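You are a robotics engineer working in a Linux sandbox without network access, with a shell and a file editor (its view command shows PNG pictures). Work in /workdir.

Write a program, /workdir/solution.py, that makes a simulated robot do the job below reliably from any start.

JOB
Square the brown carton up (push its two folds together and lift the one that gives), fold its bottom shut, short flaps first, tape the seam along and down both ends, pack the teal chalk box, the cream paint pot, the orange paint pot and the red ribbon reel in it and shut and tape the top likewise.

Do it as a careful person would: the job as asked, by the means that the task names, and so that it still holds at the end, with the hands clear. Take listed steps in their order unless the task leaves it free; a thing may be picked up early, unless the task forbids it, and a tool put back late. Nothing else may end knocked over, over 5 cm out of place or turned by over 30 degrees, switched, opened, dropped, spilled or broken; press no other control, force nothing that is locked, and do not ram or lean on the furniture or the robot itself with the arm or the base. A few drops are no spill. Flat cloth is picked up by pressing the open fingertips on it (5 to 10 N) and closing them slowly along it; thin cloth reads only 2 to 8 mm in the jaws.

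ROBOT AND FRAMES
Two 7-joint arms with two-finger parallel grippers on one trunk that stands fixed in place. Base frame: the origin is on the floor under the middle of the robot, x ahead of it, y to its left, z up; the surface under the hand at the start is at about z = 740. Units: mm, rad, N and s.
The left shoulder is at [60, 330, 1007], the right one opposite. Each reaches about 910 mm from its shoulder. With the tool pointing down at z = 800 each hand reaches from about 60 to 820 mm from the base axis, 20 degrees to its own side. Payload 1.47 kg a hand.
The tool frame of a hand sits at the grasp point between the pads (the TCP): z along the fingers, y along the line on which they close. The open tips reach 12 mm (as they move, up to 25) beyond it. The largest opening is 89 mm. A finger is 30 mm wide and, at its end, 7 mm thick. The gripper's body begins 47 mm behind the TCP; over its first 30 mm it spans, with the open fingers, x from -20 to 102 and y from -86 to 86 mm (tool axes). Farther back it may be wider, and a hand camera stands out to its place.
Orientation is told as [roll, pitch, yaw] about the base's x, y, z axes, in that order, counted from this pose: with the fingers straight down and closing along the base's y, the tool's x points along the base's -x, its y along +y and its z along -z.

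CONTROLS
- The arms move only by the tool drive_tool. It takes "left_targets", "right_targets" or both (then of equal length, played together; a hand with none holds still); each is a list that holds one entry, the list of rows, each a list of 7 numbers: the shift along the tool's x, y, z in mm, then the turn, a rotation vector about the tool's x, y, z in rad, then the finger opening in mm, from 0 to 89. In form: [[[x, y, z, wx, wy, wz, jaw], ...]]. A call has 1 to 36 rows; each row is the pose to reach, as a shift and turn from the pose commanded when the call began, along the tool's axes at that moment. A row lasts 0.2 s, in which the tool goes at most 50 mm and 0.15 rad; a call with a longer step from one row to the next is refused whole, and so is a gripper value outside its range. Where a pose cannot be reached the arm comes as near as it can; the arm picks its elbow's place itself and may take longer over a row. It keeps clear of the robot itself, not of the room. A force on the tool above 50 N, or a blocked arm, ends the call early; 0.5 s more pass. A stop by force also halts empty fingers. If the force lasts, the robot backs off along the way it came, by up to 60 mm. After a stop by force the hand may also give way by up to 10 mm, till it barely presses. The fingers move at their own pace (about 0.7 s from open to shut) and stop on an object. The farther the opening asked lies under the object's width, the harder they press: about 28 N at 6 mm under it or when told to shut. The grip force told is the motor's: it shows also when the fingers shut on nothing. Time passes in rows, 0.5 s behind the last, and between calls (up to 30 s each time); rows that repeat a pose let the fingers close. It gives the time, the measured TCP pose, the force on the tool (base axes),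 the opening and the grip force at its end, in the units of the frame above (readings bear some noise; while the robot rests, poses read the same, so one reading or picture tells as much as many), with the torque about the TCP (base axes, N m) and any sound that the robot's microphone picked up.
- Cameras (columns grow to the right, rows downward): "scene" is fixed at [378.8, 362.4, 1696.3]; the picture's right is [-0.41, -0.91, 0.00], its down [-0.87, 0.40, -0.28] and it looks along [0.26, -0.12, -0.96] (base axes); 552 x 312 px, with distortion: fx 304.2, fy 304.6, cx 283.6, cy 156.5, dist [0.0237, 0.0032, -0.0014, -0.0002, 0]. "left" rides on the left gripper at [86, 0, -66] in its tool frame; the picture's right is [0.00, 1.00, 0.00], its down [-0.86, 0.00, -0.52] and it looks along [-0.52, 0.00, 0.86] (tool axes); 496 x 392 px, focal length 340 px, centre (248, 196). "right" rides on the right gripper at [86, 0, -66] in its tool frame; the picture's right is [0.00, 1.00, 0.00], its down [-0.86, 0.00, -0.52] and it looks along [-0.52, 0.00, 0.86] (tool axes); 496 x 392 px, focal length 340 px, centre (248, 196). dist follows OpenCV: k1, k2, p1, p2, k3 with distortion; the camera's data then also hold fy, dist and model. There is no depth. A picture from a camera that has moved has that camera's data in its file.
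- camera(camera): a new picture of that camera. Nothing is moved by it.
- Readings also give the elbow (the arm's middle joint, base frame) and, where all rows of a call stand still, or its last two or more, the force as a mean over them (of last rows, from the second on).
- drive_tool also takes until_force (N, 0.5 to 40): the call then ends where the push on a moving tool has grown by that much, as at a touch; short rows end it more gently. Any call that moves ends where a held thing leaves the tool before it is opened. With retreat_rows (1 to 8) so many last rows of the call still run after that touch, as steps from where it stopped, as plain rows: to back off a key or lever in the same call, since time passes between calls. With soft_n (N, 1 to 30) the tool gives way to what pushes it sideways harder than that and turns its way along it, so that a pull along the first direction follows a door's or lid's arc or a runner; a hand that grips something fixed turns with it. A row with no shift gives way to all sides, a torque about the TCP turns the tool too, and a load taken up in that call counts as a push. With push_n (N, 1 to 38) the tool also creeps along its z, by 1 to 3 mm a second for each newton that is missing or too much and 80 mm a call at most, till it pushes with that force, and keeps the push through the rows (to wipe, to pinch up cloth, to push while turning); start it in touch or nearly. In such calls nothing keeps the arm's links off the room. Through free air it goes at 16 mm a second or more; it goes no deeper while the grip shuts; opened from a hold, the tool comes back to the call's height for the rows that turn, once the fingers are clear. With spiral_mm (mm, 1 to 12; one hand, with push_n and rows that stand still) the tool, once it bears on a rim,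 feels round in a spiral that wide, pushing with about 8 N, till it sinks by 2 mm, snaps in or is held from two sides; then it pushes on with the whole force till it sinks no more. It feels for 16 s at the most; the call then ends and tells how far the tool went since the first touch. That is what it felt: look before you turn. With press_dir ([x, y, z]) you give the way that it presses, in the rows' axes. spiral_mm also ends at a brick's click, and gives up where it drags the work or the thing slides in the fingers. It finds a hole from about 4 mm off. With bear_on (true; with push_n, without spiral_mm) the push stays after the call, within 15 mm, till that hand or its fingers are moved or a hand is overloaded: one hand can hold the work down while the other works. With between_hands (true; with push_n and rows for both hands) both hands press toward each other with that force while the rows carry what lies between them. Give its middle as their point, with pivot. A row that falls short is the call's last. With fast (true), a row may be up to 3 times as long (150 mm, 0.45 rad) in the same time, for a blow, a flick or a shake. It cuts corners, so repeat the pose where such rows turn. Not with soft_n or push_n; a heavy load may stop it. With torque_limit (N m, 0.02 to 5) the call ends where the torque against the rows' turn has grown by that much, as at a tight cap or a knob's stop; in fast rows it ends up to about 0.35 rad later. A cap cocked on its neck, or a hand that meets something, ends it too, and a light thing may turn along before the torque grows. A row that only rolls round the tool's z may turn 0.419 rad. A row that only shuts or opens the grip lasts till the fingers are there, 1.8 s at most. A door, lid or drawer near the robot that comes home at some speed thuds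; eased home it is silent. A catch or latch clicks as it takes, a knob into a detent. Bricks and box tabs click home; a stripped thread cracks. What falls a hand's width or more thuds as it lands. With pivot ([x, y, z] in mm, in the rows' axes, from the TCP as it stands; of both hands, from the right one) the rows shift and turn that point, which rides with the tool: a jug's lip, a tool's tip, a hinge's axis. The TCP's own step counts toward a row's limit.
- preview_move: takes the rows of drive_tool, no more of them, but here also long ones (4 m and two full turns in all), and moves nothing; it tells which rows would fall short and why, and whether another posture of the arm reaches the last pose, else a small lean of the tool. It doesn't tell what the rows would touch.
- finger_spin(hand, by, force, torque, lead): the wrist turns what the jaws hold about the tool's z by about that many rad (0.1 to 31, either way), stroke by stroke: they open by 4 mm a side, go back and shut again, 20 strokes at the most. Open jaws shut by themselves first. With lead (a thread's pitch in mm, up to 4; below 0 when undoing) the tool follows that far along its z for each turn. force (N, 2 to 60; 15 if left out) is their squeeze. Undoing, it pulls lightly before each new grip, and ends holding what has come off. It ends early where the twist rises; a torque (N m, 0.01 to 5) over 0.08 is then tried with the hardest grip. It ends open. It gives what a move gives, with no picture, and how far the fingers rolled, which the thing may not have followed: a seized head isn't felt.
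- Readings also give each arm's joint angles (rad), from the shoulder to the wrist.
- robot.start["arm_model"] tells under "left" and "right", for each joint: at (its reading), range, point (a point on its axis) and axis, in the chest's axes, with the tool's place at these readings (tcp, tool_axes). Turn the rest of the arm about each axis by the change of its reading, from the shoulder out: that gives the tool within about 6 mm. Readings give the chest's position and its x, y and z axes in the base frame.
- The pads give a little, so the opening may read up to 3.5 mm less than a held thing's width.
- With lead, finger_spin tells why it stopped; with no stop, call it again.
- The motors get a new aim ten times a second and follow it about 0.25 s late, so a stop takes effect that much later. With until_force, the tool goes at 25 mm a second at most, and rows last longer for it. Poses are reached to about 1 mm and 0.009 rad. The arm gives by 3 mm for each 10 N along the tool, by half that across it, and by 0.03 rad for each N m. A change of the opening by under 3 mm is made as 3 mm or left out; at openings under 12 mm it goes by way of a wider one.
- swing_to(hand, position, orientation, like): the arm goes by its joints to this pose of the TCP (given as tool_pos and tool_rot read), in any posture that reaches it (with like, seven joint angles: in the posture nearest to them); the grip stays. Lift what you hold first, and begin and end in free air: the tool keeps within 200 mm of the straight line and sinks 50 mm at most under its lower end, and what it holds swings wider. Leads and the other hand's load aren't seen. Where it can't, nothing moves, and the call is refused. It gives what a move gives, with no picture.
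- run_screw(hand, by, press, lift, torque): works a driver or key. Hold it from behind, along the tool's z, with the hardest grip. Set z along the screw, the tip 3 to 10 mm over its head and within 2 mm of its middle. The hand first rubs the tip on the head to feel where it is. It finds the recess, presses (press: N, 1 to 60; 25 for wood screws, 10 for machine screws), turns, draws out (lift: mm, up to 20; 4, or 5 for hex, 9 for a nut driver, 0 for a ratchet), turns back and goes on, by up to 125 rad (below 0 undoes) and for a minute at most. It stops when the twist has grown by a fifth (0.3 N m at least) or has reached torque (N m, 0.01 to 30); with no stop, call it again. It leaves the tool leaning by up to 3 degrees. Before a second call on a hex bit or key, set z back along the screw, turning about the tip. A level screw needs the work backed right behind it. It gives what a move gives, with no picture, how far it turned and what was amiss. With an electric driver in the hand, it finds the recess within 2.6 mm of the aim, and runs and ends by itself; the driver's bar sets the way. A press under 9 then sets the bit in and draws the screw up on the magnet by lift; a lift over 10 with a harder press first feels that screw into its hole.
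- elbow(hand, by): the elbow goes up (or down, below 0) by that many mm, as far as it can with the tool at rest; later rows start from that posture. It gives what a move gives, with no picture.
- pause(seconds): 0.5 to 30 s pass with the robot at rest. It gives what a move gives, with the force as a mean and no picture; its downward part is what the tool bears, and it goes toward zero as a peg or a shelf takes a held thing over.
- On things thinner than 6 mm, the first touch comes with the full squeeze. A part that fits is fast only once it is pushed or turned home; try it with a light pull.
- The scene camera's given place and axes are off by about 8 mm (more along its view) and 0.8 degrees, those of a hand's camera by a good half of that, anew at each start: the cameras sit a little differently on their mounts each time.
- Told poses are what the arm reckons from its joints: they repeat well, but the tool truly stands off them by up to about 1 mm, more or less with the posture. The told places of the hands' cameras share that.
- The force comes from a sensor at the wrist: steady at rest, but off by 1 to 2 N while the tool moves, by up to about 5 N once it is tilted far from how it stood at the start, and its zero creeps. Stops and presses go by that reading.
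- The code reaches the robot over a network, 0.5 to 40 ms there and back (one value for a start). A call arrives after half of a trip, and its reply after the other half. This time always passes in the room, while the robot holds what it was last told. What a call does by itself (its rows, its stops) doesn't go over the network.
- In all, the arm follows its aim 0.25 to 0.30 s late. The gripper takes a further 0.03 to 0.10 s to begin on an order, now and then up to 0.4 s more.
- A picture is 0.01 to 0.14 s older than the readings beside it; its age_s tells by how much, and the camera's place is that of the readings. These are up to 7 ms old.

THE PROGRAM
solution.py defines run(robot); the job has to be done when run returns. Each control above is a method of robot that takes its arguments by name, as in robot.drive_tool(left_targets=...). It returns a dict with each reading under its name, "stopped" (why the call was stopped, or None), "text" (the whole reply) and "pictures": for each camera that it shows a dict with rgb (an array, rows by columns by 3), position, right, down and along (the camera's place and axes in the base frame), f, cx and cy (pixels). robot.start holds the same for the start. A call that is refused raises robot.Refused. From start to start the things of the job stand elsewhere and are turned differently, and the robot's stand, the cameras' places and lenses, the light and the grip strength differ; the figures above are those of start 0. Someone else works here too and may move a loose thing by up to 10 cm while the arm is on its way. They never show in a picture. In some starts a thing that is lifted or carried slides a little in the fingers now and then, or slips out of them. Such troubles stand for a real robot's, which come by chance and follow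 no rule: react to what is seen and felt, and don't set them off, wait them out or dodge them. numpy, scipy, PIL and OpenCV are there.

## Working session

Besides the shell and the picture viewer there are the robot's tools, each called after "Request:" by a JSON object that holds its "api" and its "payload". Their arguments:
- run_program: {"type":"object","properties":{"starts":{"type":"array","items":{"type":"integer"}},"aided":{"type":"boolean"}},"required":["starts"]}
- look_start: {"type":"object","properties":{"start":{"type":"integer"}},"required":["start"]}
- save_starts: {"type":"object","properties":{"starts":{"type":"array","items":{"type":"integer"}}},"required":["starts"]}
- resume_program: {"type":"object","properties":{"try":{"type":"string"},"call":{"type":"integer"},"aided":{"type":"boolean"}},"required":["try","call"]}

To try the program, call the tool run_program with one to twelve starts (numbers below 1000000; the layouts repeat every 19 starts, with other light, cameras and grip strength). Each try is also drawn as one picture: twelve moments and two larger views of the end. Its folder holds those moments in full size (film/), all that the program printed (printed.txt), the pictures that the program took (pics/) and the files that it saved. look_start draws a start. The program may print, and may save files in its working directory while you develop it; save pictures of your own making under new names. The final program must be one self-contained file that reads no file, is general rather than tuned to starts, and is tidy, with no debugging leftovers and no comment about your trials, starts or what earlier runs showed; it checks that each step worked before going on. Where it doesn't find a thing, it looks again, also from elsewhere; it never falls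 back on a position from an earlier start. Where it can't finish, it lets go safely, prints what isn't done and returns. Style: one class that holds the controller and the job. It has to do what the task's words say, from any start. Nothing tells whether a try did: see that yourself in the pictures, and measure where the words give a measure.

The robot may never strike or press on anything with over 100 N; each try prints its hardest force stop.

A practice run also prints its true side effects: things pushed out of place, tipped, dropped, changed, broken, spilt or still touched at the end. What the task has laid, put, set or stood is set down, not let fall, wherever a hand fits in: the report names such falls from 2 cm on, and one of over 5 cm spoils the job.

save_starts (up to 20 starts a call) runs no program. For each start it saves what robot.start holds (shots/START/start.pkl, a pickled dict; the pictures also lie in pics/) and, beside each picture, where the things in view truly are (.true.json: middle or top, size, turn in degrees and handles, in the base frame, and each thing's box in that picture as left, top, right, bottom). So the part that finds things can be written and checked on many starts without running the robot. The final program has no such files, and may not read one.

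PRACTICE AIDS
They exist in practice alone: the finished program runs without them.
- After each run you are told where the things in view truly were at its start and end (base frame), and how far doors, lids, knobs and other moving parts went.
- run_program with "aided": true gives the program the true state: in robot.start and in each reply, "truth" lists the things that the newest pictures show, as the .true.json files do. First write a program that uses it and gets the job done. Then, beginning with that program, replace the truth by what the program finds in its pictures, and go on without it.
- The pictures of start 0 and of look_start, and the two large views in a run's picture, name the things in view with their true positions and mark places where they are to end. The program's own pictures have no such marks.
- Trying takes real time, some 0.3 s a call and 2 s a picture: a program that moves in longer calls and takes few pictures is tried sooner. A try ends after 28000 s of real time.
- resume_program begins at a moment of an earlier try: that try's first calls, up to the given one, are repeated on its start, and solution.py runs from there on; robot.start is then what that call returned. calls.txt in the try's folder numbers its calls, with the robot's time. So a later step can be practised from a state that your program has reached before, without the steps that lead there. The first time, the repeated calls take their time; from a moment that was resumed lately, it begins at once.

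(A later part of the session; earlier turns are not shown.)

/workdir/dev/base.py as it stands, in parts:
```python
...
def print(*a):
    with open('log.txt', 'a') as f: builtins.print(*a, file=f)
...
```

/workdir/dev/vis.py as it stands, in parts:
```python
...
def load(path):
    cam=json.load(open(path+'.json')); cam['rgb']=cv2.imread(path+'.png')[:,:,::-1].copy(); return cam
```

```bash
cd /workdir; cat dev/base.py; for f in e6 e7 e8 e10; do echo "#### $f"; cat dev/$f.py; done
```

```text
import numpy as np, re, cv2, math, json, builtins, pickle
from scipy.spatial.transform import Rotation as Rot
np.set_printoptions(precision=1, suppress=True, linewidth=200)
def print(*a):
    with open('log.txt', 'a') as f: builtins.print(*a, file=f)
R0 = np.diag([-1.0, 1.0, -1.0])
def V(*a): return np.array(a, float)
def unit(v):
    v = np.asarray(v, float); return v / np.linalg.norm(v)
def rpy2R(r): return Rot.from_euler('xyz', r).as_matrix() @ R0
def R2rpy(R): return Rot.from_matrix(R @ R0).as_euler('xyz')
def rot(axis, deg): return Rot.from_rotvec(unit(axis) * math.radians(deg)).as_matrix()
def frame(z, x):
    z = unit(z); x = unit(np.asarray(x, float) - z * np.dot(x, z)); return np.column_stack([x, np.cross(z, x), z])
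def tipz(w): return math.sqrt(55 ** 2 - (w / 2 - 9) ** 2) - 29.9
def sind(a): return math.sin(math.radians(a))
def cosd(a): return math.cos(math.radians(a))
X, Y, Z = np.eye(3)
H = ('left', 'right')
MODEL = {'left': {'at': [-0.72693, -0.65101, 0.50702, 2.1656, 0.30002, 1.56312, 2.82848], 'range': [[-3.05433, 3.05433], [-2.02458, 2.05949], [-3.05433, 3.05433], [-0.05236, 3.15905], [-3.05433, 3.05433], [-1.65806, 3.10669], [-3.05433, 3.05433]], 'point': [[60.0, 330.0, 0.0], [60.0, 330.0, 0.0], [-72.7, 212.0, 233.1], [-28.5, 217.2, 260.9], [304.9, 301.1, 332.6], [304.9, 301.1, 332.6], [377.3, 324.4, 235.6]], 'axis': [[0.0, 0.0, -1.0], [-0.6645, 0.7473, 0.0], [0.4529, 0.4027, -0.7955], [-0.2922, 0.9099, 0.2943], [-0.9514, -0.3078, 0.007], [-0.3078, 0.9515, -0.0013], [-0.0011, 0.001, 1.0]], 'slides': [False, False, False, False, False, False, False], 'tcp': [377.5, 324.2, 85.8], 'tool_axes': [[-1.0, 0.0001, -0.0011], [0.0001, 1.0, -0.001], [0.0011, -0.001, -1.0]]}, 'right': {'at': [0.48293, -0.00716, 0.09495, 1.93714, 0.0007, 1.21143, -2.56406], 'range': [[-3.05433, 3.05433], [-2.02458, 2.05949], [-3.05433, 3.05433], [-0.05236, 3.15905], [-3.05433, 3.05433], [-1.65806, 3.10669], [-3.05433, 3.05433]], 'point': [[60.0, -330.0, 0.0], [60.0, -330.0, 0.0], [58.1, -331.0, 293.0], [102.1, -302.3, 293.4], [393.5, -112.3, 245.6], [393.5, -112.3, 245.6], [457.2, -70.8, 148.6]], 'axis': [[0.0, 0.0, 1.0], [-0.4644, 0.8856, 0.0], [-0.0064, -0.0033, 1.0], [-0.5462, 0.8377, -0.0007], [0.7844, 0.5112, -0.3514], [-0.546, 0.8378, 0.0], [0.0002, 0.0001, -1.0]], 'slides': [False, False, False, False, False, False, False], 'tcp': [457.3, -70.8, -1.2], 'tool_axes': [[-1.0, -0.0001, -0.0002], [-0.0001, 1.0, 0.0001], [0.0002, 0.0001, -1.0]]}}
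class Arm:
    def __init__(s, m, chest=(0, 0, 1007)):
        s.q0 = V(*m['at']); s.lo, s.hi = np.array(m['range']).T
        s.pt = np.array(m['point']) + V(*chest); s.ax = np.array([unit(a) for a in m['axis']])
        s.tcp = V(*m['tcp']) + V(*chest); s.R = Rot.from_matrix(np.array(m['tool_axes']).T).as_matrix()
        s.K = [np.array([[0, -a[2], a[1]], [a[2], 0, -a[0]], [-a[1], a[0], 0]]) for a in s.ax]
        s.K2 = [k @ k for k in s.K]
    def fk(s, q):
        R = np.eye(3); t = np.zeros(3); P = []; A = []
        for i in range(7):
            P.append(R @ s.pt[i] + t); A.append(R @ s.ax[i]); d = q[i] - s.q0[i]
            R = R @ (np.eye(3) + math.sin(d) * s.K[i] + (1 - math.cos(d)) * s.K2[i]); t = P[-1] - R @ s.pt[i]
        return R @ s.tcp + t, R @ s.R, np.array(P), np.array(A)
    def ik(s, p, R, q, pull=0.0, iters=60):
        q = np.array(q, float)
        for it in range(iters):
            pc, Rc, P, A = s.fk(q)
            e = np.r_[(p - pc) / 300, Rot.from_matrix(R @ Rc.T).as_rotvec()]
            err = np.linalg.norm(e)
            if err < 1e-3 and (not pull or it > iters - 15): break
            J = np.vstack([np.cross(A, pc - P).T / 300, A.T])
            Ji = J.T @ np.linalg.inv(J @ J.T + 1e-3 * np.eye(6))
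            dq = Ji @ e
            if pull and it < iters - 15:
                g = -q * V(0, 0, 1, 0, .15, 0, 0) + 3 * (np.maximum(0, s.lo + .35 - q) - np.maximum(0, q - s.hi + .35))
                dq += pull * (g - Ji @ (J @ g))
            q = np.clip(q + dq * min(1, 0.4 / max(np.abs(dq).max(), 1e-9)), s.lo + .02, s.hi - .02)
        return q, err
    def solve(s, p, R):
        out = []
        d = p - s.pt[0]; q1 = math.atan2(d[1], d[0]) * np.sign(s.ax[0][2])
        for q5 in (0, 1.4, -1.4):
            for q7 in (0, 2, -2):
                q, err = s.ik(p, R, [q1, 0.1, 0, 1.8, q5, 1.2, q7], pull=0.3)
                if err < 3e-3 and all(np.abs(q - o).max() > .2 for o in out): out.append(q)
        return sorted(out, key=lambda q: q[2] ** 2 + .15 * q[4] ** 2 + .05 * q[6] ** 2 + (q[0] - q1) ** 2 * .3)
class B:
    def __init__(s, robot):
        s.r = robot; s.last = robot.start; s.cmd = {}; s.jaw = {}; s.truth = {}; s.n = 0
        s.take(robot.start)
        s.arm = {h: Arm(robot.start.get('arm_model', MODEL)[h]) for h in H}
        for h in H:
            s.sync(h); s.jaw[h] = min(89, s.last[h + '_width'])
            if s.last[h + '_finger_force'] > 5: s.jaw[h] = 0
        s.n = 0
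    def take(s, rep):
        s.n += 1
        if 'left_tool_pos' in rep: s.last = rep
        s.lasttruth = rep.get('truth') or []
        for t in s.lasttruth: s.truth[t['name']] = t
        for k in rep:
            if not (k.startswith(('left', 'right', 'chest', 'stop')) or k in ('stopped', 'text', 'clock', 'truth', 'pictures', 'taken', 'arm_model')): print('   >>', k, str(rep[k])[:200])
        return rep
    def pose(s, h): return V(*s.last[h + '_tool_pos']), rpy2R(s.last[h + '_tool_rot'])
    def sync(s, h): s.cmd[h] = s.pose(h)
    def F(s, h): return V(*s.last[h + '_ft_force'])
    def q(s, h): return V(*s.last[h + '_joint angles'])
    def rows(s, h, poses):
        p0, Ra = s.cmd[h]; out = []
        for p, R, j in poses:
            out.append([float(v) for v in (*(Ra.T @ (p - p0)), *Rot.from_matrix(Ra.T @ R).as_rotvec(), j)])
        return out
    def check(s, h):
        p, R = s.pose(h); dp = np.linalg.norm(p - s.cmd[h][0]); da = Rot.from_matrix(R.T @ s.cmd[h][1]).magnitude()
        F = np.linalg.norm(s.F(h)); T = np.linalg.norm(s.last[h + '_torque'])
        if dp > 2.5 + .9 * F or da > .02 + .05 * T + .004 * F:
            print('   OFF', h, p - s.cmd[h][0], '%.3f' % da, 'q', s.last[h + '_joint angles'], [l[:200] for l in s.last['text'].split('\n') if 'row' in l or 'reach' in l]); s.sync(h)
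    def play(s, paths, **kw):
        n = max(len(p) for p in paths.values())
        paths = {h: p + [p[-1]] * (n - len(p)) for h, p in paths.items()}
        i = 0
        while i < n:
            a = {h + '_targets': [s.rows(h, p[i:i + 36])] for h, p in paths.items()}
            rep = s.take(s.r.drive_tool(**a, **kw))
            for h, p in paths.items():
                e = p[i:i + 36][-1]; s.cmd[h] = e[:2]; s.jaw[h] = e[2]
            if rep['stopped']:
                if 'as much as was asked' not in rep['stopped']: print('STOP', rep['stopped'][:80])
                for h in paths: s.sync(h)
                if 'held thing left' in rep['stopped'] and 'until_force' not in kw:
                    i += max(0, int(re.search(r'row (\d+)', rep['stopped']).group(1)) - 2); continue
                break
            for h in paths:
                if 'push_n' in kw or 'soft_n' in kw: s.sync(h)
                else: s.check(h)
            i += 36
        return rep
    def duo(s, *ways, step=40, turn=.12, **kw):
        a = {h: (*s.cmd[h], s.jaw[h]) for h in H}; P = {h: [] for h in H}
        for w in ways:
            w = dict(zip(H, w)); n = max(len(s.seg(a[h], w[h], step, turn)) for h in H)
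            for h in H: P[h] += s.seg(a[h], w[h], n=n)
            a = w
        return s.play(P, **kw)
    def seg(s, a, b, step=40, turn=0.12, n=None):
        w = Rot.from_matrix(a[1].T @ b[1]).as_rotvec()
        if n is None: n = max(1, int(math.ceil(max(np.linalg.norm(b[0] - a[0]) / step, np.linalg.norm(w) / turn))))
        return [(a[0] + (b[0] - a[0]) * k / n, a[1] @ Rot.from_rotvec(w * k / n).as_matrix(), b[2]) for k in range(1, n + 1)]
    def path(s, h, *ways, step=40, turn=0.12):
        a = (*s.cmd[h], s.jaw[h]); out = []
        for w in ways:
            w = list(w) + [None] * (3 - len(w))
            b = tuple(a[i] if w[i] is None else w[i] for i in range(3))
            out += s.seg(a, b, step, turn); a = b
        return out
    def go(s, h, p=None, R=None, j=None, step=40, turn=0.12, **kw):
        return s.play({h: s.path(h, (p, R, j), step=step, turn=turn)}, **kw)
    def by(s, h, d, **kw): return s.go(h, s.cmd[h][0] + np.asarray(d, float), **kw)
    def via(s, h, *ways, step=40, turn=0.12, **kw):
        return s.play({h: s.path(h, *ways, step=step, turn=turn)}, **kw)
    def grip(s, h, j): return s.play({h: [(*s.cmd[h], j)] * 2})
    def swing(s, h, p, R, like=None):
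        if like is None:
            qs = s.arm[h].solve(p, R); like = qs[0] if qs else None
        kw = {} if like is None else {'like': [float(v) for v in like]}
        rep = s.take(s.r.swing_to(hand=h, position=[float(v) for v in p], orientation=[float(v) for v in R2rpy(R)], **kw))
        s.cmd[h] = (np.array(p, float), R)
        if rep['stopped']: print('STOP', rep['stopped']); s.sync(h)
        s.check(h)
        return rep
    def pic(s, c):
        return s.take(s.r.camera(camera=c))['pictures'][c]
    def snap(s, c, name):
        p = s.pic(c); cv2.imwrite('v_%s.png' % name, p['rgb'][:, :, ::-1])
        pickle.dump((p, s.lasttruth, {k: v for k, v in s.last.items() if k.startswith(('left', 'right'))}), open('v_%s.pkl' % name, 'wb')); return p
    def look(s, h, eye, at, up=Z):
        al = unit(at - eye); rt = unit(np.cross(al, up)); dn = np.cross(al, rt)
        C = np.column_stack([rt, dn, al]); Ct = np.column_stack([V(0, 1, 0), unit(V(-.856, 0, -.517)), unit(V(-.517, 0, .856))])
        R = C @ Ct.T
        return eye - R @ V(86, 0, -66), R
    def cs(s):
        T = {t['name']: t for t in s.lasttruth}; c = T.get('brown carton')
        a = ' '.join('%s%s=%g' % (n[13], {'bott': 'B', 'top ': 'T', 'wall': 'W'}[n.split(' ', 3)[3][:4]], t['now']) for n, t in sorted(T.items()) if 'now' in t and (abs(t['now']) >= 1 or 'wall' in n) and 'back wall' not in n)
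        return ('C%s y%d t%d ' % (V(*c['centre']).astype(int), c['yaw'], c['tilt']) if c else '') + a
    def fs(s, tag='', hands=H):
        L = s.last
        print('#%d' % s.n, tag, 'S' if L['stopped'] else '', *['%s%s F%s w%.0f |' % (h[0], V(*L[h + '_tool_pos']).round().astype(int), s.F(h), L[h + '_width']) for h in hands], s.cs())
    def gs(s, tag=''):
        g = [t for t in s.lasttruth if t['name'] == 'red tape gun']; L = s.last
        print('#%d' % s.n, tag, 'S' if L['stopped'] else '', 'r%s F%s T%s w%.1f f%.0f' % (V(*L['right_tool_pos']).round().astype(int), s.F('right'), L['right_torque'], L['right_width'], L['right_finger_force']), 'lF', s.F('left'), g and (g[0]['centre'], g[0]['yaw'], g[0]['tilt'], g[0].get('handles')))
ROLLER = V(141.5, -51, 0)
def gunR(t, n, beta):
    x = -cosd(beta) * t - sind(beta) * n; y = -sind(beta) * t + cosd(beta) * n
    return np.column_stack([x, y, np.cross(x, y)])

def palm(o, tau, d=-Z, cam=1): return frame(d*cosd(tau)-o*sind(tau), o*cam)
def hp(pt,o,tau,d=-Z,cam=1,w=60):
    R=palm(o,tau,d,cam); return (pt-R@V(-13.6*cam,0,tipz(w)),R,w)
def poke(P, n, R, w):
    tip = P + n*(15*abs(R[:,0]@n) + (w/2+5)*abs(R[:,1]@n))
    return (tip-R[:,2]*tipz(w),R,w)
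def flap(hinge, o, al, rho, R, w, off=0):
    f = Z*cosd(al)-o*sind(al); n = o*cosd(al)+Z*sind(al)
    return poke(hinge+f*rho+n*(3.5+off), n, R, w)
def box(b):
    T={t['name']:t for t in b.lasttruth}; t=T.get('brown carton') or b.truth['brown carton']
    u = V(cosd(t['yaw']), sind(t['yaw']), 0); v = np.cross(Z,u)
    sg=1 if np.mean([(V(*k['centre'])-V(*t['centre']))@v for n,k in T.items() if n.startswith('brown carton') and 'centre' in k] or [1])>=0 else -1
    c=V(*t['centre'])+v*76.75*sg
    if u[0]<-.3: u,v=-u,-v
    return c,u,v
PG=V(-42,-20,2); RG=frame(-Z,-X)
def gun(roller, t, beta):
    Gw = gunR(t, Z, beta); return roller+Gw@(PG-ROLLER), Gw@RG, 0
def inhand(b):
    global PG,RG
    g=[t for t in b.lasttruth if t['name']=='red tape gun'][0]; p,R=b.pose('right')
    c=R.T@(V(*g['centre'])-p); h=R.T@(V(*g['handles'][0])-p); d=c-h
    ga=math.degrees(math.atan2(d[2],d[0])); RG=frame(V(sind(ga),0,-cosd(ga)),X)
    PG=(-RG@c+V(-93.8,-17,0)-RG@h)/2
    return 'gamma %.1f PG %s'%(ga,PG)
def holdflaps(b):
    c,u,v=box(b); top=c+Z*51.5
    RL=frame(-Z*cosd(25)+u*sind(25),u)
    def P(al,rho=58,dz=0):
        w=2*(75-rho*sind(al)+3.5*cosd(al)); h=rho*cosd(al)+3.5*sind(al)-3.5
        return top-u*80+Z*(h+dz)-RL@V(-15,0,tipz(w)),RL,w
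    a=P(40,dz=40); b.go('left',a[0],a[1],89); b.go('left',P(40)[0],j=89,step=10)
    b.via('left',*[P(al) for al in range(42,91,4)],step=4)
    b.by('left',-Z*9,step=2); b.fs('hold',['left'])
def gq(b,tag=''):
    L=b.last; print('#%d'%b.n,tag,'S' if L['stopped'] else '','F%s T%s w%.1f'%(b.F('right'),L['right_torque'],L['right_width']),'lF',b.F('left'),b.cs())
def mv(b,h,*ways,step=4,turn=.08,hold=3):
    P=b.path(h,*ways,step=step,turn=turn); return b.play({h:P+[P[-1]]*hold})
def peek(b,h,eye,at,name):
    for up in (-Z,Z,X,-X,Y,-Y):
        p,R=b.look(h,eye,at,up=up); qs=b.arm[h].solve(p,R)
        if qs and R[2,2]<-.2:
            try: b.swing(h,p,R,qs[0])
            except Exception as e: print(e); continue
            return b.snap(h,name)
    print('no view',name)
#### e6
def square(b, top=140):
    t = b.truth['brown carton']; c = V(*t['centre']); c[2]=740
    u = V(cosd(t['yaw']), sind(t['yaw']), 0); v = np.cross(Z,u)
    fl=c-110*u; fr=c+260*u
    L=lambda p,ta=5: hp(p,-u,ta); Rr=lambda p: hp(p,u,15,cam=-1)
    b.swing('right',*Rr(fr+8*u+Z*150)[:2]); b.swing('left',*L(fl-8*u+Z*150)[:2])
    b.duo((L(fl-8*u+Z*15),Rr(fr+8*u+Z*20)))
    for h in H: b.by(h,-Z*25,step=2,until_force=3)
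    b.by('left',Z*0.5); b.by('right',Z*2.0)
    b.by('left',u*8,step=3); b.by('right',-u*25,step=2,until_force=4); b.fs('push')
    tl=b.cmd['left'][0]+b.cmd['left'][1]@V(-13.6,0,tipz(60)); tr=b.cmd['right'][0]+b.cmd['right'][1]@V(13.6,0,tipz(60))
    print(tl-fl,tr-fr,(tr-tl)@u)
    def way(th,pre,ta,sh=0):
        za=30*(sind(ta)-sind(5)); ph=math.degrees(math.asin(za/220))
        A=tl+u*sh+Z*za
        C=tr+u*(sh-150*(1-cosd(th-ph)))+Z*(150*(sind(th-ph)-sind(2))-min(2,th/20))
        d=unit(C-A)
        return L(A+d*pre*V(1,1,0),ta), Rr(C-d*pre)
    def st(*W): b.duo(*[way(*w) for w in W],step=6,turn=.04); b.fs(W[-1])
    st((2,14,5)); st((6,14,5),(10,11,5)); st((15,8,5),(20,6,5)); st((30,4,5),(45,2,5,20),(60,1,5,50)); st((75,1,9,90),(88,1,15,110))
    sh=110
    def C(th,r): return tr+u*(sh-150+r*cosd(th))+Z*(r*sind(th)-150*sind(2))
    b.go('right',*Rr(C(87,145.5)),step=3); b.fs('press')
    b.via('left',(b.cmd['left'][0]-u*10-Z*3,),(b.cmd['left'][0]-u*30+Z*60,),(b.cmd['left'][0]-u*70+Z*200,),step=20); b.fs('left off')
    for ths in ([95,105,115],[125,top-5,top]):
        b.via('right',*[Rr(C(th,146.5)) for th in ths],step=6); b.fs(ths,['right'])
    for th in (125,110,100,90,80):
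        b.go('right',*Rr(C(th,147.5)),step=6); b.fs(th,['right'])
    b.by('right',u*10+Z*10,step=4); b.fs(); b.by('right',Z*50); b.take(b.r.pause(seconds=10)); b.fs()
def run(robot):
    b = B(robot)
    square(b)
    print(robot.preview_move(right_targets=[[[0,0,-20,0,0,0,60]]]))
    b.snap('scene','s'); b.fs()
#### e7
def lineup(b, c, u, d, gap):
    return hp(c-u*(113.5+gap),-u,20,d), hp(c+u*(113.5+gap),u,20,d)
def run(robot):
    b = B(robot); b.jaw={h:60 for h in H}
    t = b.truth['brown carton']; th=82
    u = V(cosd(t['yaw']), sind(t['yaw']), 0); v = np.cross(Z,u)
    c = V(*t['centre']); c[2]=740+78.5; c+=u*75*cosd(th)
    D=lambda ph: v*sind(ph)-Z*cosd(ph)
    l,r=lineup(b,c+Z*150,u,D(45),25)
    b.swing('left',*l[:2]); b.swing('right',*r[:2]); print(b.q('left').round(2).tolist(),b.q('right').round(2).tolist())
    b.duo(lineup(b,c,u,D(45),25)); b.fs('beside')
    b.duo(lineup(b,c,u,D(45),0),step=6); b.fs('touch')
    b.duo(lineup(b,c,u,D(45),-4),step=2); b.fs('squeeze')
    b.duo(lineup(b,c+Z*75,u,D(45),-4),step=15); b.fs('lift'); b.snap('scene','a')
    b.duo(*[lineup(b,c+Z*75,u,D(p),-4) for p in range(40,-46,-5)],turn=.1); b.fs('turn'); b.snap('scene','b'); print(b.q('left').round(2).tolist(),b.q('right').round(2).tolist())
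    e=c.copy(); e[2]=740+124
    b.duo(lineup(b,e+Z*4,u,D(-45),-4),step=10); b.fs('low')
    b.duo(lineup(b,e,u,D(-45),-4),step=2); b.fs('down')
    b.duo(lineup(b,e,u,D(-45),3),step=2); b.fs('open')
    b.duo(lineup(b,e,u,D(-45),25),lineup(b,e+Z*150,u,D(-30),35),step=15); b.fs('away'); b.snap('scene','c'); b.snap('left','l'); b.fs()
    for t in b.lasttruth:
        if 'carton' in t['name']: print(t['name'],t.get('centre'),t.get('now'))
#### e8
def flap(hinge, o, al, rho, tau, w=60, off=0):
    R = palm(o,tau); f = Z*cosd(al)-o*sind(al); n = o*cosd(al)+Z*sind(al)
    tip = hinge+f*rho+n*(3.5+off+15*abs(R[:,0]@n))
    return (tip-R[:,2]*tipz(w),R,w)
def run(robot):
    b = B(robot); b.jaw={h:60 for h in H}; b.snap('scene','0')
    t = b.truth['brown carton']
    u = V(cosd(t['yaw']), sind(t['yaw']), 0); v = np.cross(Z,u)
    c = V(*t['centre'])+v*76.75
    S=lambda al,rho,tau,off=0,dz=0: tuple(flap(c+o*110+Z*(44.5+dz),o,al,rho,tau,off=off) for o in (-u,u))
    b.duo(S(0,55,20,10,40),S(0,55,20,10)); b.fs('ready')
    for al in (15,30,45,60,75,90,105,120,135):
        b.duo(S(al-7.5,55-al/15,20-al/15),S(al,55-al/15,20-al/15),step=8); b.fs(al)
    b.snap('scene','a')
    for al in (120,105,90,75,60):
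        b.duo(S(al,50,12),step=8); b.fs(al)
    b.duo(S(60,50,20,0,60)); b.fs('off'); b.snap('scene','b'); b.snap('left','l'); b.take(robot.pause(seconds=10)); b.fs()
#### e10
def box(b):
    T={t['name']:t for t in b.lasttruth}; t=T['brown carton']
    u = V(cosd(t['yaw']), sind(t['yaw']), 0); v = np.cross(Z,u)
    return V(*t['centre'])+v*76.75,u,v
def run(robot):
    b = B(robot); b.jaw={h:60 for h in H}; b.snap('scene','0')
    c,u,v=box(b); yaw=b.truth['brown carton']['yaw']
    b.go('left',V(450,300,1100))
    def G(c,yaw,dz=0,j=30):
        u=V(cosd(yaw),sind(yaw),0); v=np.cross(Z,u)
        return c-v*76.75+Z*(124+dz), frame(-Z,u), j
    b.via('right',G(c,yaw,60),G(c,yaw,0),step=25); b.grip('right',0); b.fs('grip',['right'])
    c2=V(470,20,c[2])
    b.via('right',*[G(c+(c2-c)*k/8,yaw+(-15-yaw)*k/8,0,0) for k in range(1,9)],step=15,turn=.08); b.fs('turned',['right'])
    b.grip('right',30); b.by('right',Z*60); b.by('right',V(0,-120,0)); b.snap('scene','a'); b.fs()
    c,u,v=box(b)
    RA=frame(-Z*cosd(22)-v*sind(22),-v)
    A=lambda h,x=12: (c+v*x+Z*(48+h)-RA@V(-15,0,tipz(89)),RA,89)
    b.swing('left',*A(130)[:2]); b.go('left',*A(45,0)); b.snap('left','l0'); b.snap('scene','b'); b.fs('over')
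    for h,x in ((30,10),(15,25),(0,35),(-8,35)):
        b.go('left',*A(h,x),step=5); b.fs(h)
    RB=palm(-v,30)
    F=lambda al,rho=62,off=0,dz=0: flap(c-v*75+u*0+Z*(48+dz),-v,al,rho,RB,40,off)
    b.via('right',F(0,off=25,dz=40),F(0,off=12)); b.fs('ready')
    for al in (5,15,25,40,55,70,90):
        b.via('right',F(al-5),F(al),step=5); b.fs(al)
        if np.linalg.norm(b.F('right'))>15: break
    b.snap('scene','c')
```

```bash
cd /workdir; for f in e11 shut e14 e20 e21 e22 e26; do echo "#### $f"; cat dev/$f.py; done; cat dev/vis.py dev/pk.py dev/mk.sh dev/lg.sh
```

```text
#### e11
def box(b):
    T={t['name']:t for t in b.lasttruth}; t=T['brown carton']
    u = V(cosd(t['yaw']), sind(t['yaw']), 0); v = np.cross(Z,u)
    return V(*t['centre'])+v*76.75,u,v
def run(robot):
    b = B(robot); b.snap('scene','0')
    c,u,v=box(b)
    RA=frame(-Z*cosd(17)-v*sind(17),-v)
    A=lambda h,x=42: (c+v*x+Z*(48+h)-RA@V(-15,0,tipz(89)),RA,89)
    b.swing('left',*A(130)[:2]); b.go('left',*A(45)); b.fs('over')
    b.go('left',*A(-6),step=5); b.fs('hold')
    RB=palm(-v,30)
    F=lambda al,rho=60,off=0,dz=0: flap(c-v*75-u*72+Z*(48+dz),-v,al,rho,RB,0,off)
    b.via('right',F(0,off=25,dz=40),F(0,off=12)); b.fs('ready')
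    for al in (15,30,45,62):
        b.via('right',F(al-7),F(al),step=5); b.fs(al)
        if np.linalg.norm(b.F('right'))>15: return
    b.snap('scene','a')
    b.via('left',A(25),A(120,60),step=15); b.fs('A off')
    b.via('right',F(75),F(90),step=5); b.fs(90); b.by('right',-Z*2); b.fs()
    c,u,v=box(b)
    RL=frame(-Z*cosd(30)-v*sind(30),u)
    G=lambda al,rho=62,off=0,dz=0: flap(c+v*75-u*72+Z*(48+dz),v,al,rho,RL,0,off)
    b.via('left',G(0,off=25,dz=60),G(0,off=12)); b.fs('ready')
    for al in (15,30,45,60,75,90):
        b.via('left',G(al-7),G(al),step=5); b.fs(al)
        if np.linalg.norm(b.F('left'))>15: return
    b.by('left',-Z*2); b.fs(); b.snap('scene','b')
    b.duo((G(70),F(70)),(G(45),F(45)),(G(30,off=10),F(30,off=10)),(G(30,off=30,dz=60),F(30,off=30,dz=60)),step=10); b.fs('free'); b.take(robot.pause(seconds=10)); b.fs()
    b.snap('scene','c'); b.snap('left','l')
#### shut
def shut(b):
    b.snap('scene','s0'); c,u,v=box(b); top=c+Z*48
    RA=frame(-Z*cosd(10)-v*sind(10),-v)
    def A(al,rho,off=0,dz=0):
        P=top-Z*3.5+u*110+(Z*cosd(al)-u*sind(al))*rho+(u*cosd(al)+Z*sind(al))*(3.5+off)+v*30+Z*dz
        return P-u*44.5-RA@V(-15,0,tipz(89)),RA,89
    RB=rot(u,10)@palm(-u,30)
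    def Bs(al,rho,off=0,dz=0): return flap(top-Z*3.5-u*110-v*15+Z*dz,-u,al,rho,RB,0,off)
    b.swing('right',*Bs(0,60,15,70)[:2]); b.swing('left',*A(0,68,10,70)[:2])
    b.duo((A(0,68,10),Bs(0,60,12)),step=20); b.fs('ready'); print(b.q('left').round(1).tolist(),b.q('right').round(1).tolist())
    for W in ([(0,68,0,60),(8,66,10,56),(16,64,22,52)],[(26,63,36,48),(38,62,52,44)],[(50,62,68,42),(62,63,84,40)],[(78,64,94,40),(93,65,96,40)]):
        b.duo(*[(A(a,r),Bs(a2,r2)) for a,r,a2,r2 in W],step=5); b.fs(W[-1])
    b.snap('scene','s1')
    RF=palm(-v,30)
    F=lambda al,rho=60,off=0,dz=0: flap(top-v*75-u*80+Z*dz,-v,al,rho,RF,0,off)
    b.via('right',Bs(96,40,30),Bs(96,20,100),F(0,68,25,60),F(0,68,12),step=25); b.fs('ready')
    for W in ([(0,68),(8,65),(16,62)],[(24,59),(32,56)],[(42,53),(52,51),(62,50)]):
        b.via('right',*[F(*w) for w in W],step=5); b.fs(W[-1])
    b.snap('scene','s2')
    RL=frame(-Z*cosd(30)-v*sind(30),u)
    G=lambda al,rho=62,off=0,dz=0: flap(top+v*75-u*80+Z*dz,v,al,rho,RL,0,off)
    b.via('left',A(93,65,0,40),(A(93,65,0,110)[0]+v*30,),step=20); b.fs('A off')
    b.via('right',F(75,50),F(91,50),step=5); b.fs(90)
    b.via('left',G(0,68,25,60),G(0,68,12)); b.fs('ready')
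    for W in ([(0,68),(8,65),(16,62)],[(30,57),(45,53)],[(60,50),(75,50),(91,50)]):
        b.via('left',*[G(*w) for w in W],step=5); b.fs(W[-1])
    b.snap('scene','s3')
    b.duo((G(70,50),F(70,50)),(G(45,50),F(45,50)),(G(30,50,10),F(30,50,10)),(G(30,50,30,60),F(30,50,30,60)),step=10); b.fs('free')
#### e14
def run(robot):
    b = B(robot); b.snap('scene','0')
    c,u,v=box(b); t=-u
    g = b.truth['red tape gun']; G = rot(Z, g['yaw']); o=V(*g['centre']); P0=V(-62,-17,1); p = o+G@P0
    R=G@frame(V(sind(20),0,-cosd(20)),X)
    b.by('right',V(0,-150,0)); b.swing('right', p+V(0,0,150), R); b.go('right', p+V(0,0,60), j=45); b.snap('right','r0'); b.go('right', p, step=15, until_force=6); b.gs('down'); print(b.q('right').round(2).tolist())
    b.grip('right',20); b.gs('grip'); print(inhand(b))
    nose=o+G@V(150,-17,-29)
    for a in (5,10,20,30,38):
        b.go('right',nose+rot(G@Y,a)@(p-nose),step=6); b.gs(a); print(inhand(b))
    b.grip('right',0); b.snap('right','r1')
    b.by('right',V(0,0,200),step=20); b.gs('up'); print(inhand(b)); b.snap('right','r2')
    holdflaps(b)
    c,u,v=box(b); t=-u; top=c+Z*51.5
    s=top+u*(113.5+12+12)-Z*52
    print([q.round(2).tolist() for q in b.arm['right'].solve(*gun(s+Z*120,t,95)[:2])],b.q('right').round(2).tolist())
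    b.go('right',*gun(s+Z*120-v*120,t,95),turn=.1); b.go('right',*gun(s+Z*120,t,95),step=20); b.gs('over');print(b.q('right').round(2).tolist()); print(inhand(b))
    b.snap('scene','b'); b.snap('left','l'); b.snap('right','r')
#### e20
def run(robot):
    b = B(robot); b.jaw['left']=33; b.snap('scene','0'); print(inhand(b))
    c,u,v=box(b); t=-u; top=c+Z*51.5
    b.by('left',-Z*3,step=2)
    at=lambda s,h,be: gun(top+u*s+Z*h,t,be)
    def rp(tag): 
        f=b.F('right')-F0; print(tag,'u %.1f up %.1f T %.2f w %.1f'%(f@u,f[2],V(*b.last['right_torque'])@v,b.last['right_width']),b.F('left'),b.last.get('heard')); return f
    mv(b,'right',at(137,30,88),at(137,-62,88),step=15); F0=b.F('right')
    d=8
    for k in range(3):
        mv(b,'right',at(125.5-d,-62,88),step=4); f=rp(('wall',d))@u
        if abs(f-5)<.3: break
        d+=(5-f)/.4
    mv(b,'right',at(125.5-d,-8,88),step=8); rp('up')
    s0=125.5-d+5/.4
    mv(b,'right',*[at(s0-14+(14-12*cosd(a)**2)*cosd(a)-a/90*4,-3+14*sind(a),88) for a in range(15,91,15)],step=4); rp('corner')
    h=11
    for s,be in ((103,88),(103,88),(80,86),(55,84)):
        mv(b,'right',at(s,h,be),step=8); f=rp((s,h))[2]; h-=(7.5-f)*.45
    b.via('left',(b.cmd['left'][0]+Z*30,),(b.cmd['left'][0]+Z*60+v*170,),step=25)
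    for s,be in ((20,70),(-30,60),(-70,55),(-108,50)):
        mv(b,'right',at(s,h,be),step=10); f=rp((s,h))[2]; h-=(7.5-f)*(.45+2.1*cosd(be+9)**2)
    RL=frame(-Z*cosd(20)-v*sind(20),u)
    hp_=lambda h:(top+v*45+u*30+Z*h-RL@V(0,-9,tipz(0)),RL,0)
    b.go('left',*hp_(60)); b.go('left',*hp_(5),step=15); mv(b,'left',hp_(-3),step=2); rp('left holds'); print(b.q('left').round(1).tolist())
    mv(b,'right',at(-112,20,45),at(-132,12,36),at(-134,-12,34),step=6,turn=.05,hold=5); F0=b.F('right'); print(b.q('right').round(2).tolist(),b.pose('right')[0]-b.cmd['right'][0])
    d=4
    for k in range(4):
        mv(b,'right',at(-125.5+d,-12,34),step=4); f=-rp(('wall',d))@u
        if abs(f-5)<.3: break
        d+=(5-f)*1.4
    for h in (-30,-55):
        mv(b,'right',at(-125.5+d,h,34),step=8); f=-rp((h,d))@u; d+=(5-f)*1.4
    print(b.q('right').round(2).tolist()); b.snap('scene','a')
    for be in (40,45,50,55,60,65,70):
        r=mv(b,'right',at(-125.5+d-2,-55,be),step=8); rp(be)
        if 'rip' not in r.get('heard','rip'): break
    b.snap('scene','b'); print(inhand(b))
#### e21
def run(robot):
    b = B(robot); b.snap('scene','0'); print(inhand(b))
    c,u,v=box(b); t=-u; top=c+Z*51.5; F0=V(0,-.6,-4.3)
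    at=lambda s,h,be: gun(top+u*s+Z*h,t,be)
    def rp(tag): 
        f=b.F('right')-F0; print(tag,'u %.1f up %.1f T %.2f w %.1f'%(f@u,f[2],V(*b.last['right_torque'])@v,b.last['right_width']),b.F('left'),b.last.get('heard'),b.cs()[:18]); return f
    for k in range(6):
        mv(b,'left',(b.cmd['left'][0]-Z*min(4,(16-b.F('left')[2])*.3),),step=2)
        if b.F('left')[2]>14: break
    rp('left'); print(b.pose('left')[0])
    mv(b,'right',at(-112,24,50)); b.sync('right')
    mv(b,'right',at(-132,14,36),at(-134,-12,34),step=6,turn=.05,hold=5); F0=b.F('right'); print(b.q('right').round(2).tolist(),b.pose('right')[0]-b.cmd['right'][0])
    d=4
    for k in range(4):
        mv(b,'right',at(-125.5+d,-12,34),step=4); f=-rp(('wall',d))@u
        if abs(f-5)<.3: break
        d+=(5-f)*1.4
    for h in (-30,-55):
        mv(b,'right',at(-125.5+d,h,34),step=8); f=-rp((h,d))@u; d+=(5-f)*1.4
    print(b.q('right').round(2).tolist()); b.snap('scene','a')
    for be in (38,42,46,50,55,60,65,70):
        r=mv(b,'right',at(-125.5+d,-55,be),step=8); rp(be)
        if 'snap' in r.get('heard',''): break
    mv(b,'right',at(-160,-45,be),at(-170,60,be),step=15); rp('off'); print(inhand(b))
    b.go('right',b.cmd['right'][0]-v*200+u*100)
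    b.by('left',Z*60)
    peek(b,'left',top-u*260+v*30+Z*90,top-u*113-Z*30,'b')
#### e22
def tumble(b,c0,y0,c1,y1,half,zc,d0=55,tau=25):
    def P(c,yaw,ph,gap):
        u=V(cosd(yaw),sind(yaw),0); v=np.cross(Z,u); d=u*sind(ph)-Z*cosd(ph)
        return hp(c+v*(half+gap),v,tau,d),hp(c-v*(half+gap),-v,tau,d)
    b.duo(P(c0+Z*150,y0,20,30),P(c0+Z*30,y0,d0,25),P(c0,y0,d0,25),step=30); b.fs('beside'); print(b.q('left').round(1).tolist(),b.q('right').round(1).tolist())
    b.duo(P(c0,y0,d0,2),step=6); b.duo(P(c0,y0,d0,-4),step=2); b.fs('squeeze')
    up=lambda c:V(c[0],c[1],zc)
    b.duo(P(up(c0),y0,d0,-4),*[P(up(c0+(c1-c0)*k/18),y0+(y1-y0)*k/18,d0-5*k,-4) for k in range(1,19)],step=15,turn=.1); b.fs('turned'); print(b.q('left').round(1).tolist(),b.q('right').round(1).tolist())
    b.duo(P(c1+Z*5,y1,d0-90,-4),step=10); b.fs('low'); b.duo(P(c1,y1,d0-90,-4),step=2); b.fs('down')
    b.duo(P(c1,y1,d0-90,3),step=2); b.duo(P(c1,y1,d0-90,25),P(c1+Z*120,y1,0,35),step=15); b.fs('away')
def run(robot):
    b = B(robot); b.snap('scene','0'); print(inhand(b))
    c,u,v=box(b); yaw=b.truth['brown carton']['yaw']
    b.go('left',c+v*200+Z*220,palm(v,10),60)
    G = rot(Z, 14); o=V(459,-300,769); R=G@frame(V(sind(20),0,-cosd(20)),X); p=o+G@V(-65,-17,0); nose=o+G@V(150,-17,-29)
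    arc=lambda a: nose+rot(G@Y,a)@(p-nose)
    b.go('right',*gun(V(450,-150,980),-u,85),turn=.1); b.go('right',arc(30)+Z*150,R,turn=.1); b.gs('over'); print(inhand(b),b.q('right').round(1).tolist())
    b.go('right',arc(27),step=20); b.go('right',arc(22),step=3); b.gs('touch'); b.grip('right',20)
    b.via('right',*[(arc(a),) for a in (18,14,10,6,3,0)],step=6); b.gs('flat'); b.grip('right',45); b.by('right',Z*200); b.gs('free')
    b.swing('right',c-v*200+Z*220,palm(-v,10))
    tumble(b,c,yaw,V(530,40,853.5),0,78.5,920); b.snap('scene','a')
    tumble(b,V(530,40,853.5),0,V(500,40,791.5),0,78.5,875); b.snap('scene','b')
#### e26
def tool(a,lean):
    d=V(cosd(a),sind(a),0); return frame(-Z*cosd(lean)+d*sind(lean),d)
def run(robot):
    b = B(robot); b.jaw={h:60 for h in H}; b.snap('scene','0')
    c,u,v=box(b)
    b.swing('left',V(480,260,1050),tool(0,0))
    def G(c,yaw,dz=0,j=30):
        u=V(cosd(yaw),sind(yaw),0); v=np.cross(Z,u)
        return c-v*76.75+Z*(124+dz), frame(-Z,u), j
    b.by('right',Z*80); b.via('right',G(c,0,70),G(c,0,0),step=25); b.grip('right',0)
    c2=V(500,50,c[2])
    b.via('right',*[G(c+(c2-c)*k/4,-25*k/4,0,0) for k in range(1,5)],step=15,turn=.08); b.grip('right',30); b.by('right',Z*60); b.by('right',V(0,-200,50)); b.snap('scene','a'); b.fs()
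    c,u,v=box(b); cur=[0]
    def carry(p,a,lean,j):
        p0=b.cmd['left'][0]; n=int(abs(a-cur[0])//20)+1
        b.via('left',(V(p0[0],p0[1],max(p0[2],985)),),*[(V(*(p0+(p-p0)*k/n)[:2],985),tool(cur[0]+(a-cur[0])*k/n,lean),j) for k in range(1,n+1)],(p,)); cur[0]=a
    def pack(name,xy,w,zg,a,lean,uv,psi,zf):
        p=V(*xy,740+zg); carry(p+Z*100,a,lean,w+25)
        b.go('left',p,step=20); b.grip('left',0)
        e=V(c[0],c[1],zf+zg)+u*uv[0]+v*uv[1]
        carry(V(e[0],e[1],985),psi-25,lean,0); print(b.q('left').round(1).tolist())
        b.go('left',e+Z*8,step=15); b.fs('in',['left']); b.go('left',e-Z*6,step=2,until_force=2.5); print(b.pose('left')[0]-e)
        b.grip('left',w+6); b.go('left',V(e[0],e[1],985),step=20); b.snap('left',name[:3]); b.fs('up',['left'])
        print([(t['centre'],t.get('tilt')) for t in b.lasttruth if t['name']==name],e)
    pack('teal chalk box',(579,355),50,30,55,8,(0,1),-40,747)
    pack('cream paint pot',(490,285),45,48,0,-20,(-79,0),0,747)
    pack('orange paint pot',(388,333),45,48,-60,-20,(79,0),-180,747)
    pack('red ribbon reel',(592,251),54,31,-30,5,(0,0),-33,771)
    b.go('left',V(450,250,1050)); b.snap('scene','z')
import numpy as np, cv2, json, pickle
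def proj(cam,P):
    d=np.asarray(P,float)-np.array(cam['position'])
    z=d@np.array(cam['along']); x=d@np.array(cam['right'])/z; y=d@np.array(cam['down'])/z
    if cam.get('dist') is not None:
        k1,k2,p1,p2,k3=cam['dist']; r2=np.minimum(x*x+y*y,3); g=1+k1*r2+k2*r2*r2+k3*r2**3
        x,y=x*g+2*p1*x*y+p2*(r2+2*x*x), y*g+p1*(r2+2*y*y)+2*p2*x*y
    u=cam['cx']+cam['f']*x; v=cam['cy']+cam.get('fy',cam['f'])*y
    return np.stack([np.where(z>1,u,-1e4),np.where(z>1,v,-1e4)],-1)
def rect(cam,o,ax,ay,nx,ny):
    # pixel (r,c) -> o + c*ax + r*ay
    c,r=np.meshgrid(np.arange(nx),np.arange(ny))
    uv=proj(cam,np.array(o)+c[...,None]*np.array(ax)+r[...,None]*np.array(ay)).astype(np.float32)
    return cv2.remap(cam['rgb'],uv[...,0]-0.5,uv[...,1]-0.5,cv2.INTER_CUBIC)
def load(path):
    cam=json.load(open(path+'.json')); cam['rgb']=cv2.imread(path+'.png')[:,:,::-1].copy(); return cam
import sys,pickle,cv2,numpy as np
# pk.py cols scale files...
cols=int(sys.argv[1]); sc=float(sys.argv[2]); ims=[]
for f in sys.argv[3:]:
    im=pickle.load(open(f,'rb'))[0]['rgb'][:,:,::-1]; im=cv2.resize(im,None,fx=sc,fy=sc,interpolation=cv2.INTER_AREA if sc<1 else cv2.INTER_CUBIC).copy()
    cv2.putText(im,f.split('/')[-2][-7:]+' '+f.split('/')[-1][2:-4],(3,14),0,.5,(0,255,255),1); ims.append(im)
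h=max(i.shape[0] for i in ims); w=max(i.shape[1] for i in ims); M=np.zeros((h*((len(ims)+cols-1)//cols),w*cols,3),np.uint8)
for k,i in enumerate(ims): M[k//cols*h:k//cols*h+i.shape[0],k%cols*w:k%cols*w+i.shape[1]]=i
cv2.imwrite('/workdir/pics/m.png',M)
#!/bin/bash
cd /workdir; cat "$@" > solution.py; python3 -m py_compile solution.py
#!/bin/bash
cd /workdir; d=$(ls -d runs/* | tail -1); echo $d; cut -c1-${1:-250} $d/log.txt; tail -5 $d/printed.txt | cut -c1-250
```

```bash
cd /workdir; python3 -c "
import pickle
t=pickle.load(open('runs/047_start0/truth.pkl','rb'))
for k,v in t.items(): print({a:b for a,b in v.items() if a not in ('box',)})
"; ls runs/047_start0 shots/3 shots/3/pics; cat runs/047_start0/log.txt; python3 dev/pk.py 4 0.8 runs/047_start0/v_*.pkl
```

```text
{'name': 'brown carton', 'centre': [608.0, 136.0, 742.0], 'size': [220.0, 96.0, 4.0], 'yaw': -73.0, 'tilt': 0, 'foot_top_z': [740.0, 743.0]}
{'name': 'teal chalk box', 'centre': [623.0, 425.0, 752.0], 'size': [88.0, 50.0, 24.0], 'yaw': 69.0, 'tilt': 0, 'foot_top_z': [740.0, 764.0]}
{'name': 'brown carton inside', 'top': [567.0, 124.0, 818.0], 'size': [208.0, 138.0], 'yaw': -73.0}
{'name': 'cream paint pot', 'centre': [721.0, 465.0, 767.0], 'size': [47.0, 47.0, 54.0], 'yaw': -11.0, 'tilt': 0, 'foot_top_z': [740.0, 794.0]}
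{'name': 'orange paint pot', 'centre': [546.0, 306.0, 767.0], 'size': [47.0, 47.0, 54.0], 'yaw': -108.0, 'tilt': 0, 'foot_top_z': [740.0, 794.0]}
{'name': 'red ribbon reel', 'centre': [827.0, 406.0, 755.0], 'size': [54.0, 54.0, 31.0], 'yaw': 65.0, 'tilt': 0, 'foot_top_z': [740.0, 771.0]}
{'name': 'brown carton front bottom flap', 'centre': [525.0, 111.0, 742.0], 'handles': [[486.0, 136.0, 742.0]], 'moves': 'turns', 'axis': [-0.29, 0.96, 0.0], 'pivot': [562.0, 122.0, 742.0], 'now': 0.0, 'shut_open': [90.0, 0.0]}
{'name': 'brown carton back bottom flap', 'centre': [569.0, -33.0, 751.0], 'handles': [[551.0, -75.0, 751.0]], 'moves': 'turns', 'axis': [0.29, -0.96, 0.0], 'pivot': [606.0, -21.0, 751.0], 'now': 0.0, 'shut_open': [90.0, 0.0]}
{'name': 'brown carton left bottom flap', 'centre': [519.0, 146.0, 748.0], 'handles': [[497.0, 114.0, 749.0]], 'moves': 'turns', 'axis': [0.29, -0.96, 0.03], 'pivot': [555.0, 157.0, 748.0], 'now': 0.0, 'shut_open': [90.0, 0.0]}
{'name': 'brown carton left wall', 'centre': [597.0, 170.0, 748.0], 'moves': 'turns', 'axis': [-0.96, -0.29, 0.0], 'pivot': [619.0, 98.0, 749.0], 'now': 2.0, 'shut_open': [90.0, 0.0]}
{'name': 'brown carton back wall', 'centre': [652.0, -7.0, 751.0], 'moves': 'turns', 'axis': [-0.96, -0.29, 0.0], 'pivot': [684.0, -112.0, 749.0], 'now': 178.0, 'shut_open': [90.0, 0.0]}
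{'name': 'brown carton left top flap', 'centre': [676.0, 194.0, 748.0], 'handles': [[705.0, 202.0, 748.0]], 'moves': 'turns', 'axis': [-0.29, 0.96, -0.03], 'pivot': [640.0, 183.0, 748.0], 'now': 0.0, 'shut_open': [90.0, 0.0]}
{'name': 'brown carton front top flap', 'centre': [690.0, 161.0, 742.0], 'handles': [[719.0, 170.0, 742.0]], 'moves': 'turns', 'axis': [0.29, -0.96, 0.0], 'pivot': [654.0, 150.0, 742.0], 'now': 0.0, 'shut_open': [90.0, 0.0]}
{'name': 'brown carton back top flap', 'centre': [734.0, 18.0, 751.0], 'handles': [[763.0, 27.0, 751.0]], 'moves': 'turns', 'axis': [-0.29, 0.96, 0.0], 'pivot': [698.0, 7.0, 751.0], 'now': 0.0, 'shut_open': [90.0, 0.0]}
{'name': 'red tape gun', 'centre': [603.0, -267.0, 769.0], 'size': [307.0, 125.0, 58.0], 'yaw': 34.0, 'tilt': 0, 'foot_top_z': [740.0, 798.0], 'handles': [[535.0, -334.0, 769.0]]}
{'name': 'carton leaflet', 'centre': [940.0, 69.0, 873.0], 'size': [420.0, 193.0, 265.0], 'yaw': -97.0, 'tilt': 0, 'foot_top_z': [740.0, 1005.0]}
{'name': 'brown carton right bottom flap', 'centre': [583.0, -65.0, 744.0], 'handles': [[548.0, -51.0, 744.0]], 'moves': 'turns', 'axis': [-0.29, 0.96, -0.03], 'pivot': [620.0, -54.0, 744.0], 'now': -0.0, 'shut_open': [90.0, 0.0]}
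{'name': 'brown carton right wall', 'centre': [662.0, -41.0, 744.0], 'moves': 'turns', 'axis': [-0.96, -0.29, 0.0], 'pivot': [640.0, 31.0, 743.0], 'now': 2.0, 'shut_open': [90.0, 0.0]}
{'name': 'red rose pick', 'centre': [575.0, -457.0, 777.0], 'size': [50.0, 49.0, 58.0], 'yaw': -27.0, 'tilt': 3, 'foot_top_z': [747.0, 807.0]}
{'name': 'orange pumpkin pick', 'centre': [650.0, -458.0, 782.0], 'size': [43.0, 44.0, 67.0], 'yaw': -121.0, 'tilt': 0, 'foot_top_z': [748.0, 815.0]}
runs/047_start0:
calls.txt
film
film.png
log.txt
pics
printed.txt
solution.py
start.pkl
truth.pkl
v_L1.pkl
v_L2.pkl
v_L3.pkl
v_R1.pkl
v_R2.pkl
v_R3.pkl
v_S.pkl

shots/3:
pics
start.pkl

shots/3/pics:
000_left.json
000_left.png
000_left.true.json
000_right.json
000_right.png
000_right.true.json
000_scene.json
000_scene.png
000_scene.true.json
[ 0.5 -0.8  0.1  2.3  0.   1.6  0.5] [ 0.1 -0.9  0.2  2.3  0.1  1.7  0.3]
[ 0.2  0.3  0.   1.4 -0.   1.5  1.8] [ 0.   0.5  0.5  1.2 -0.2  1.6  2.1]
```

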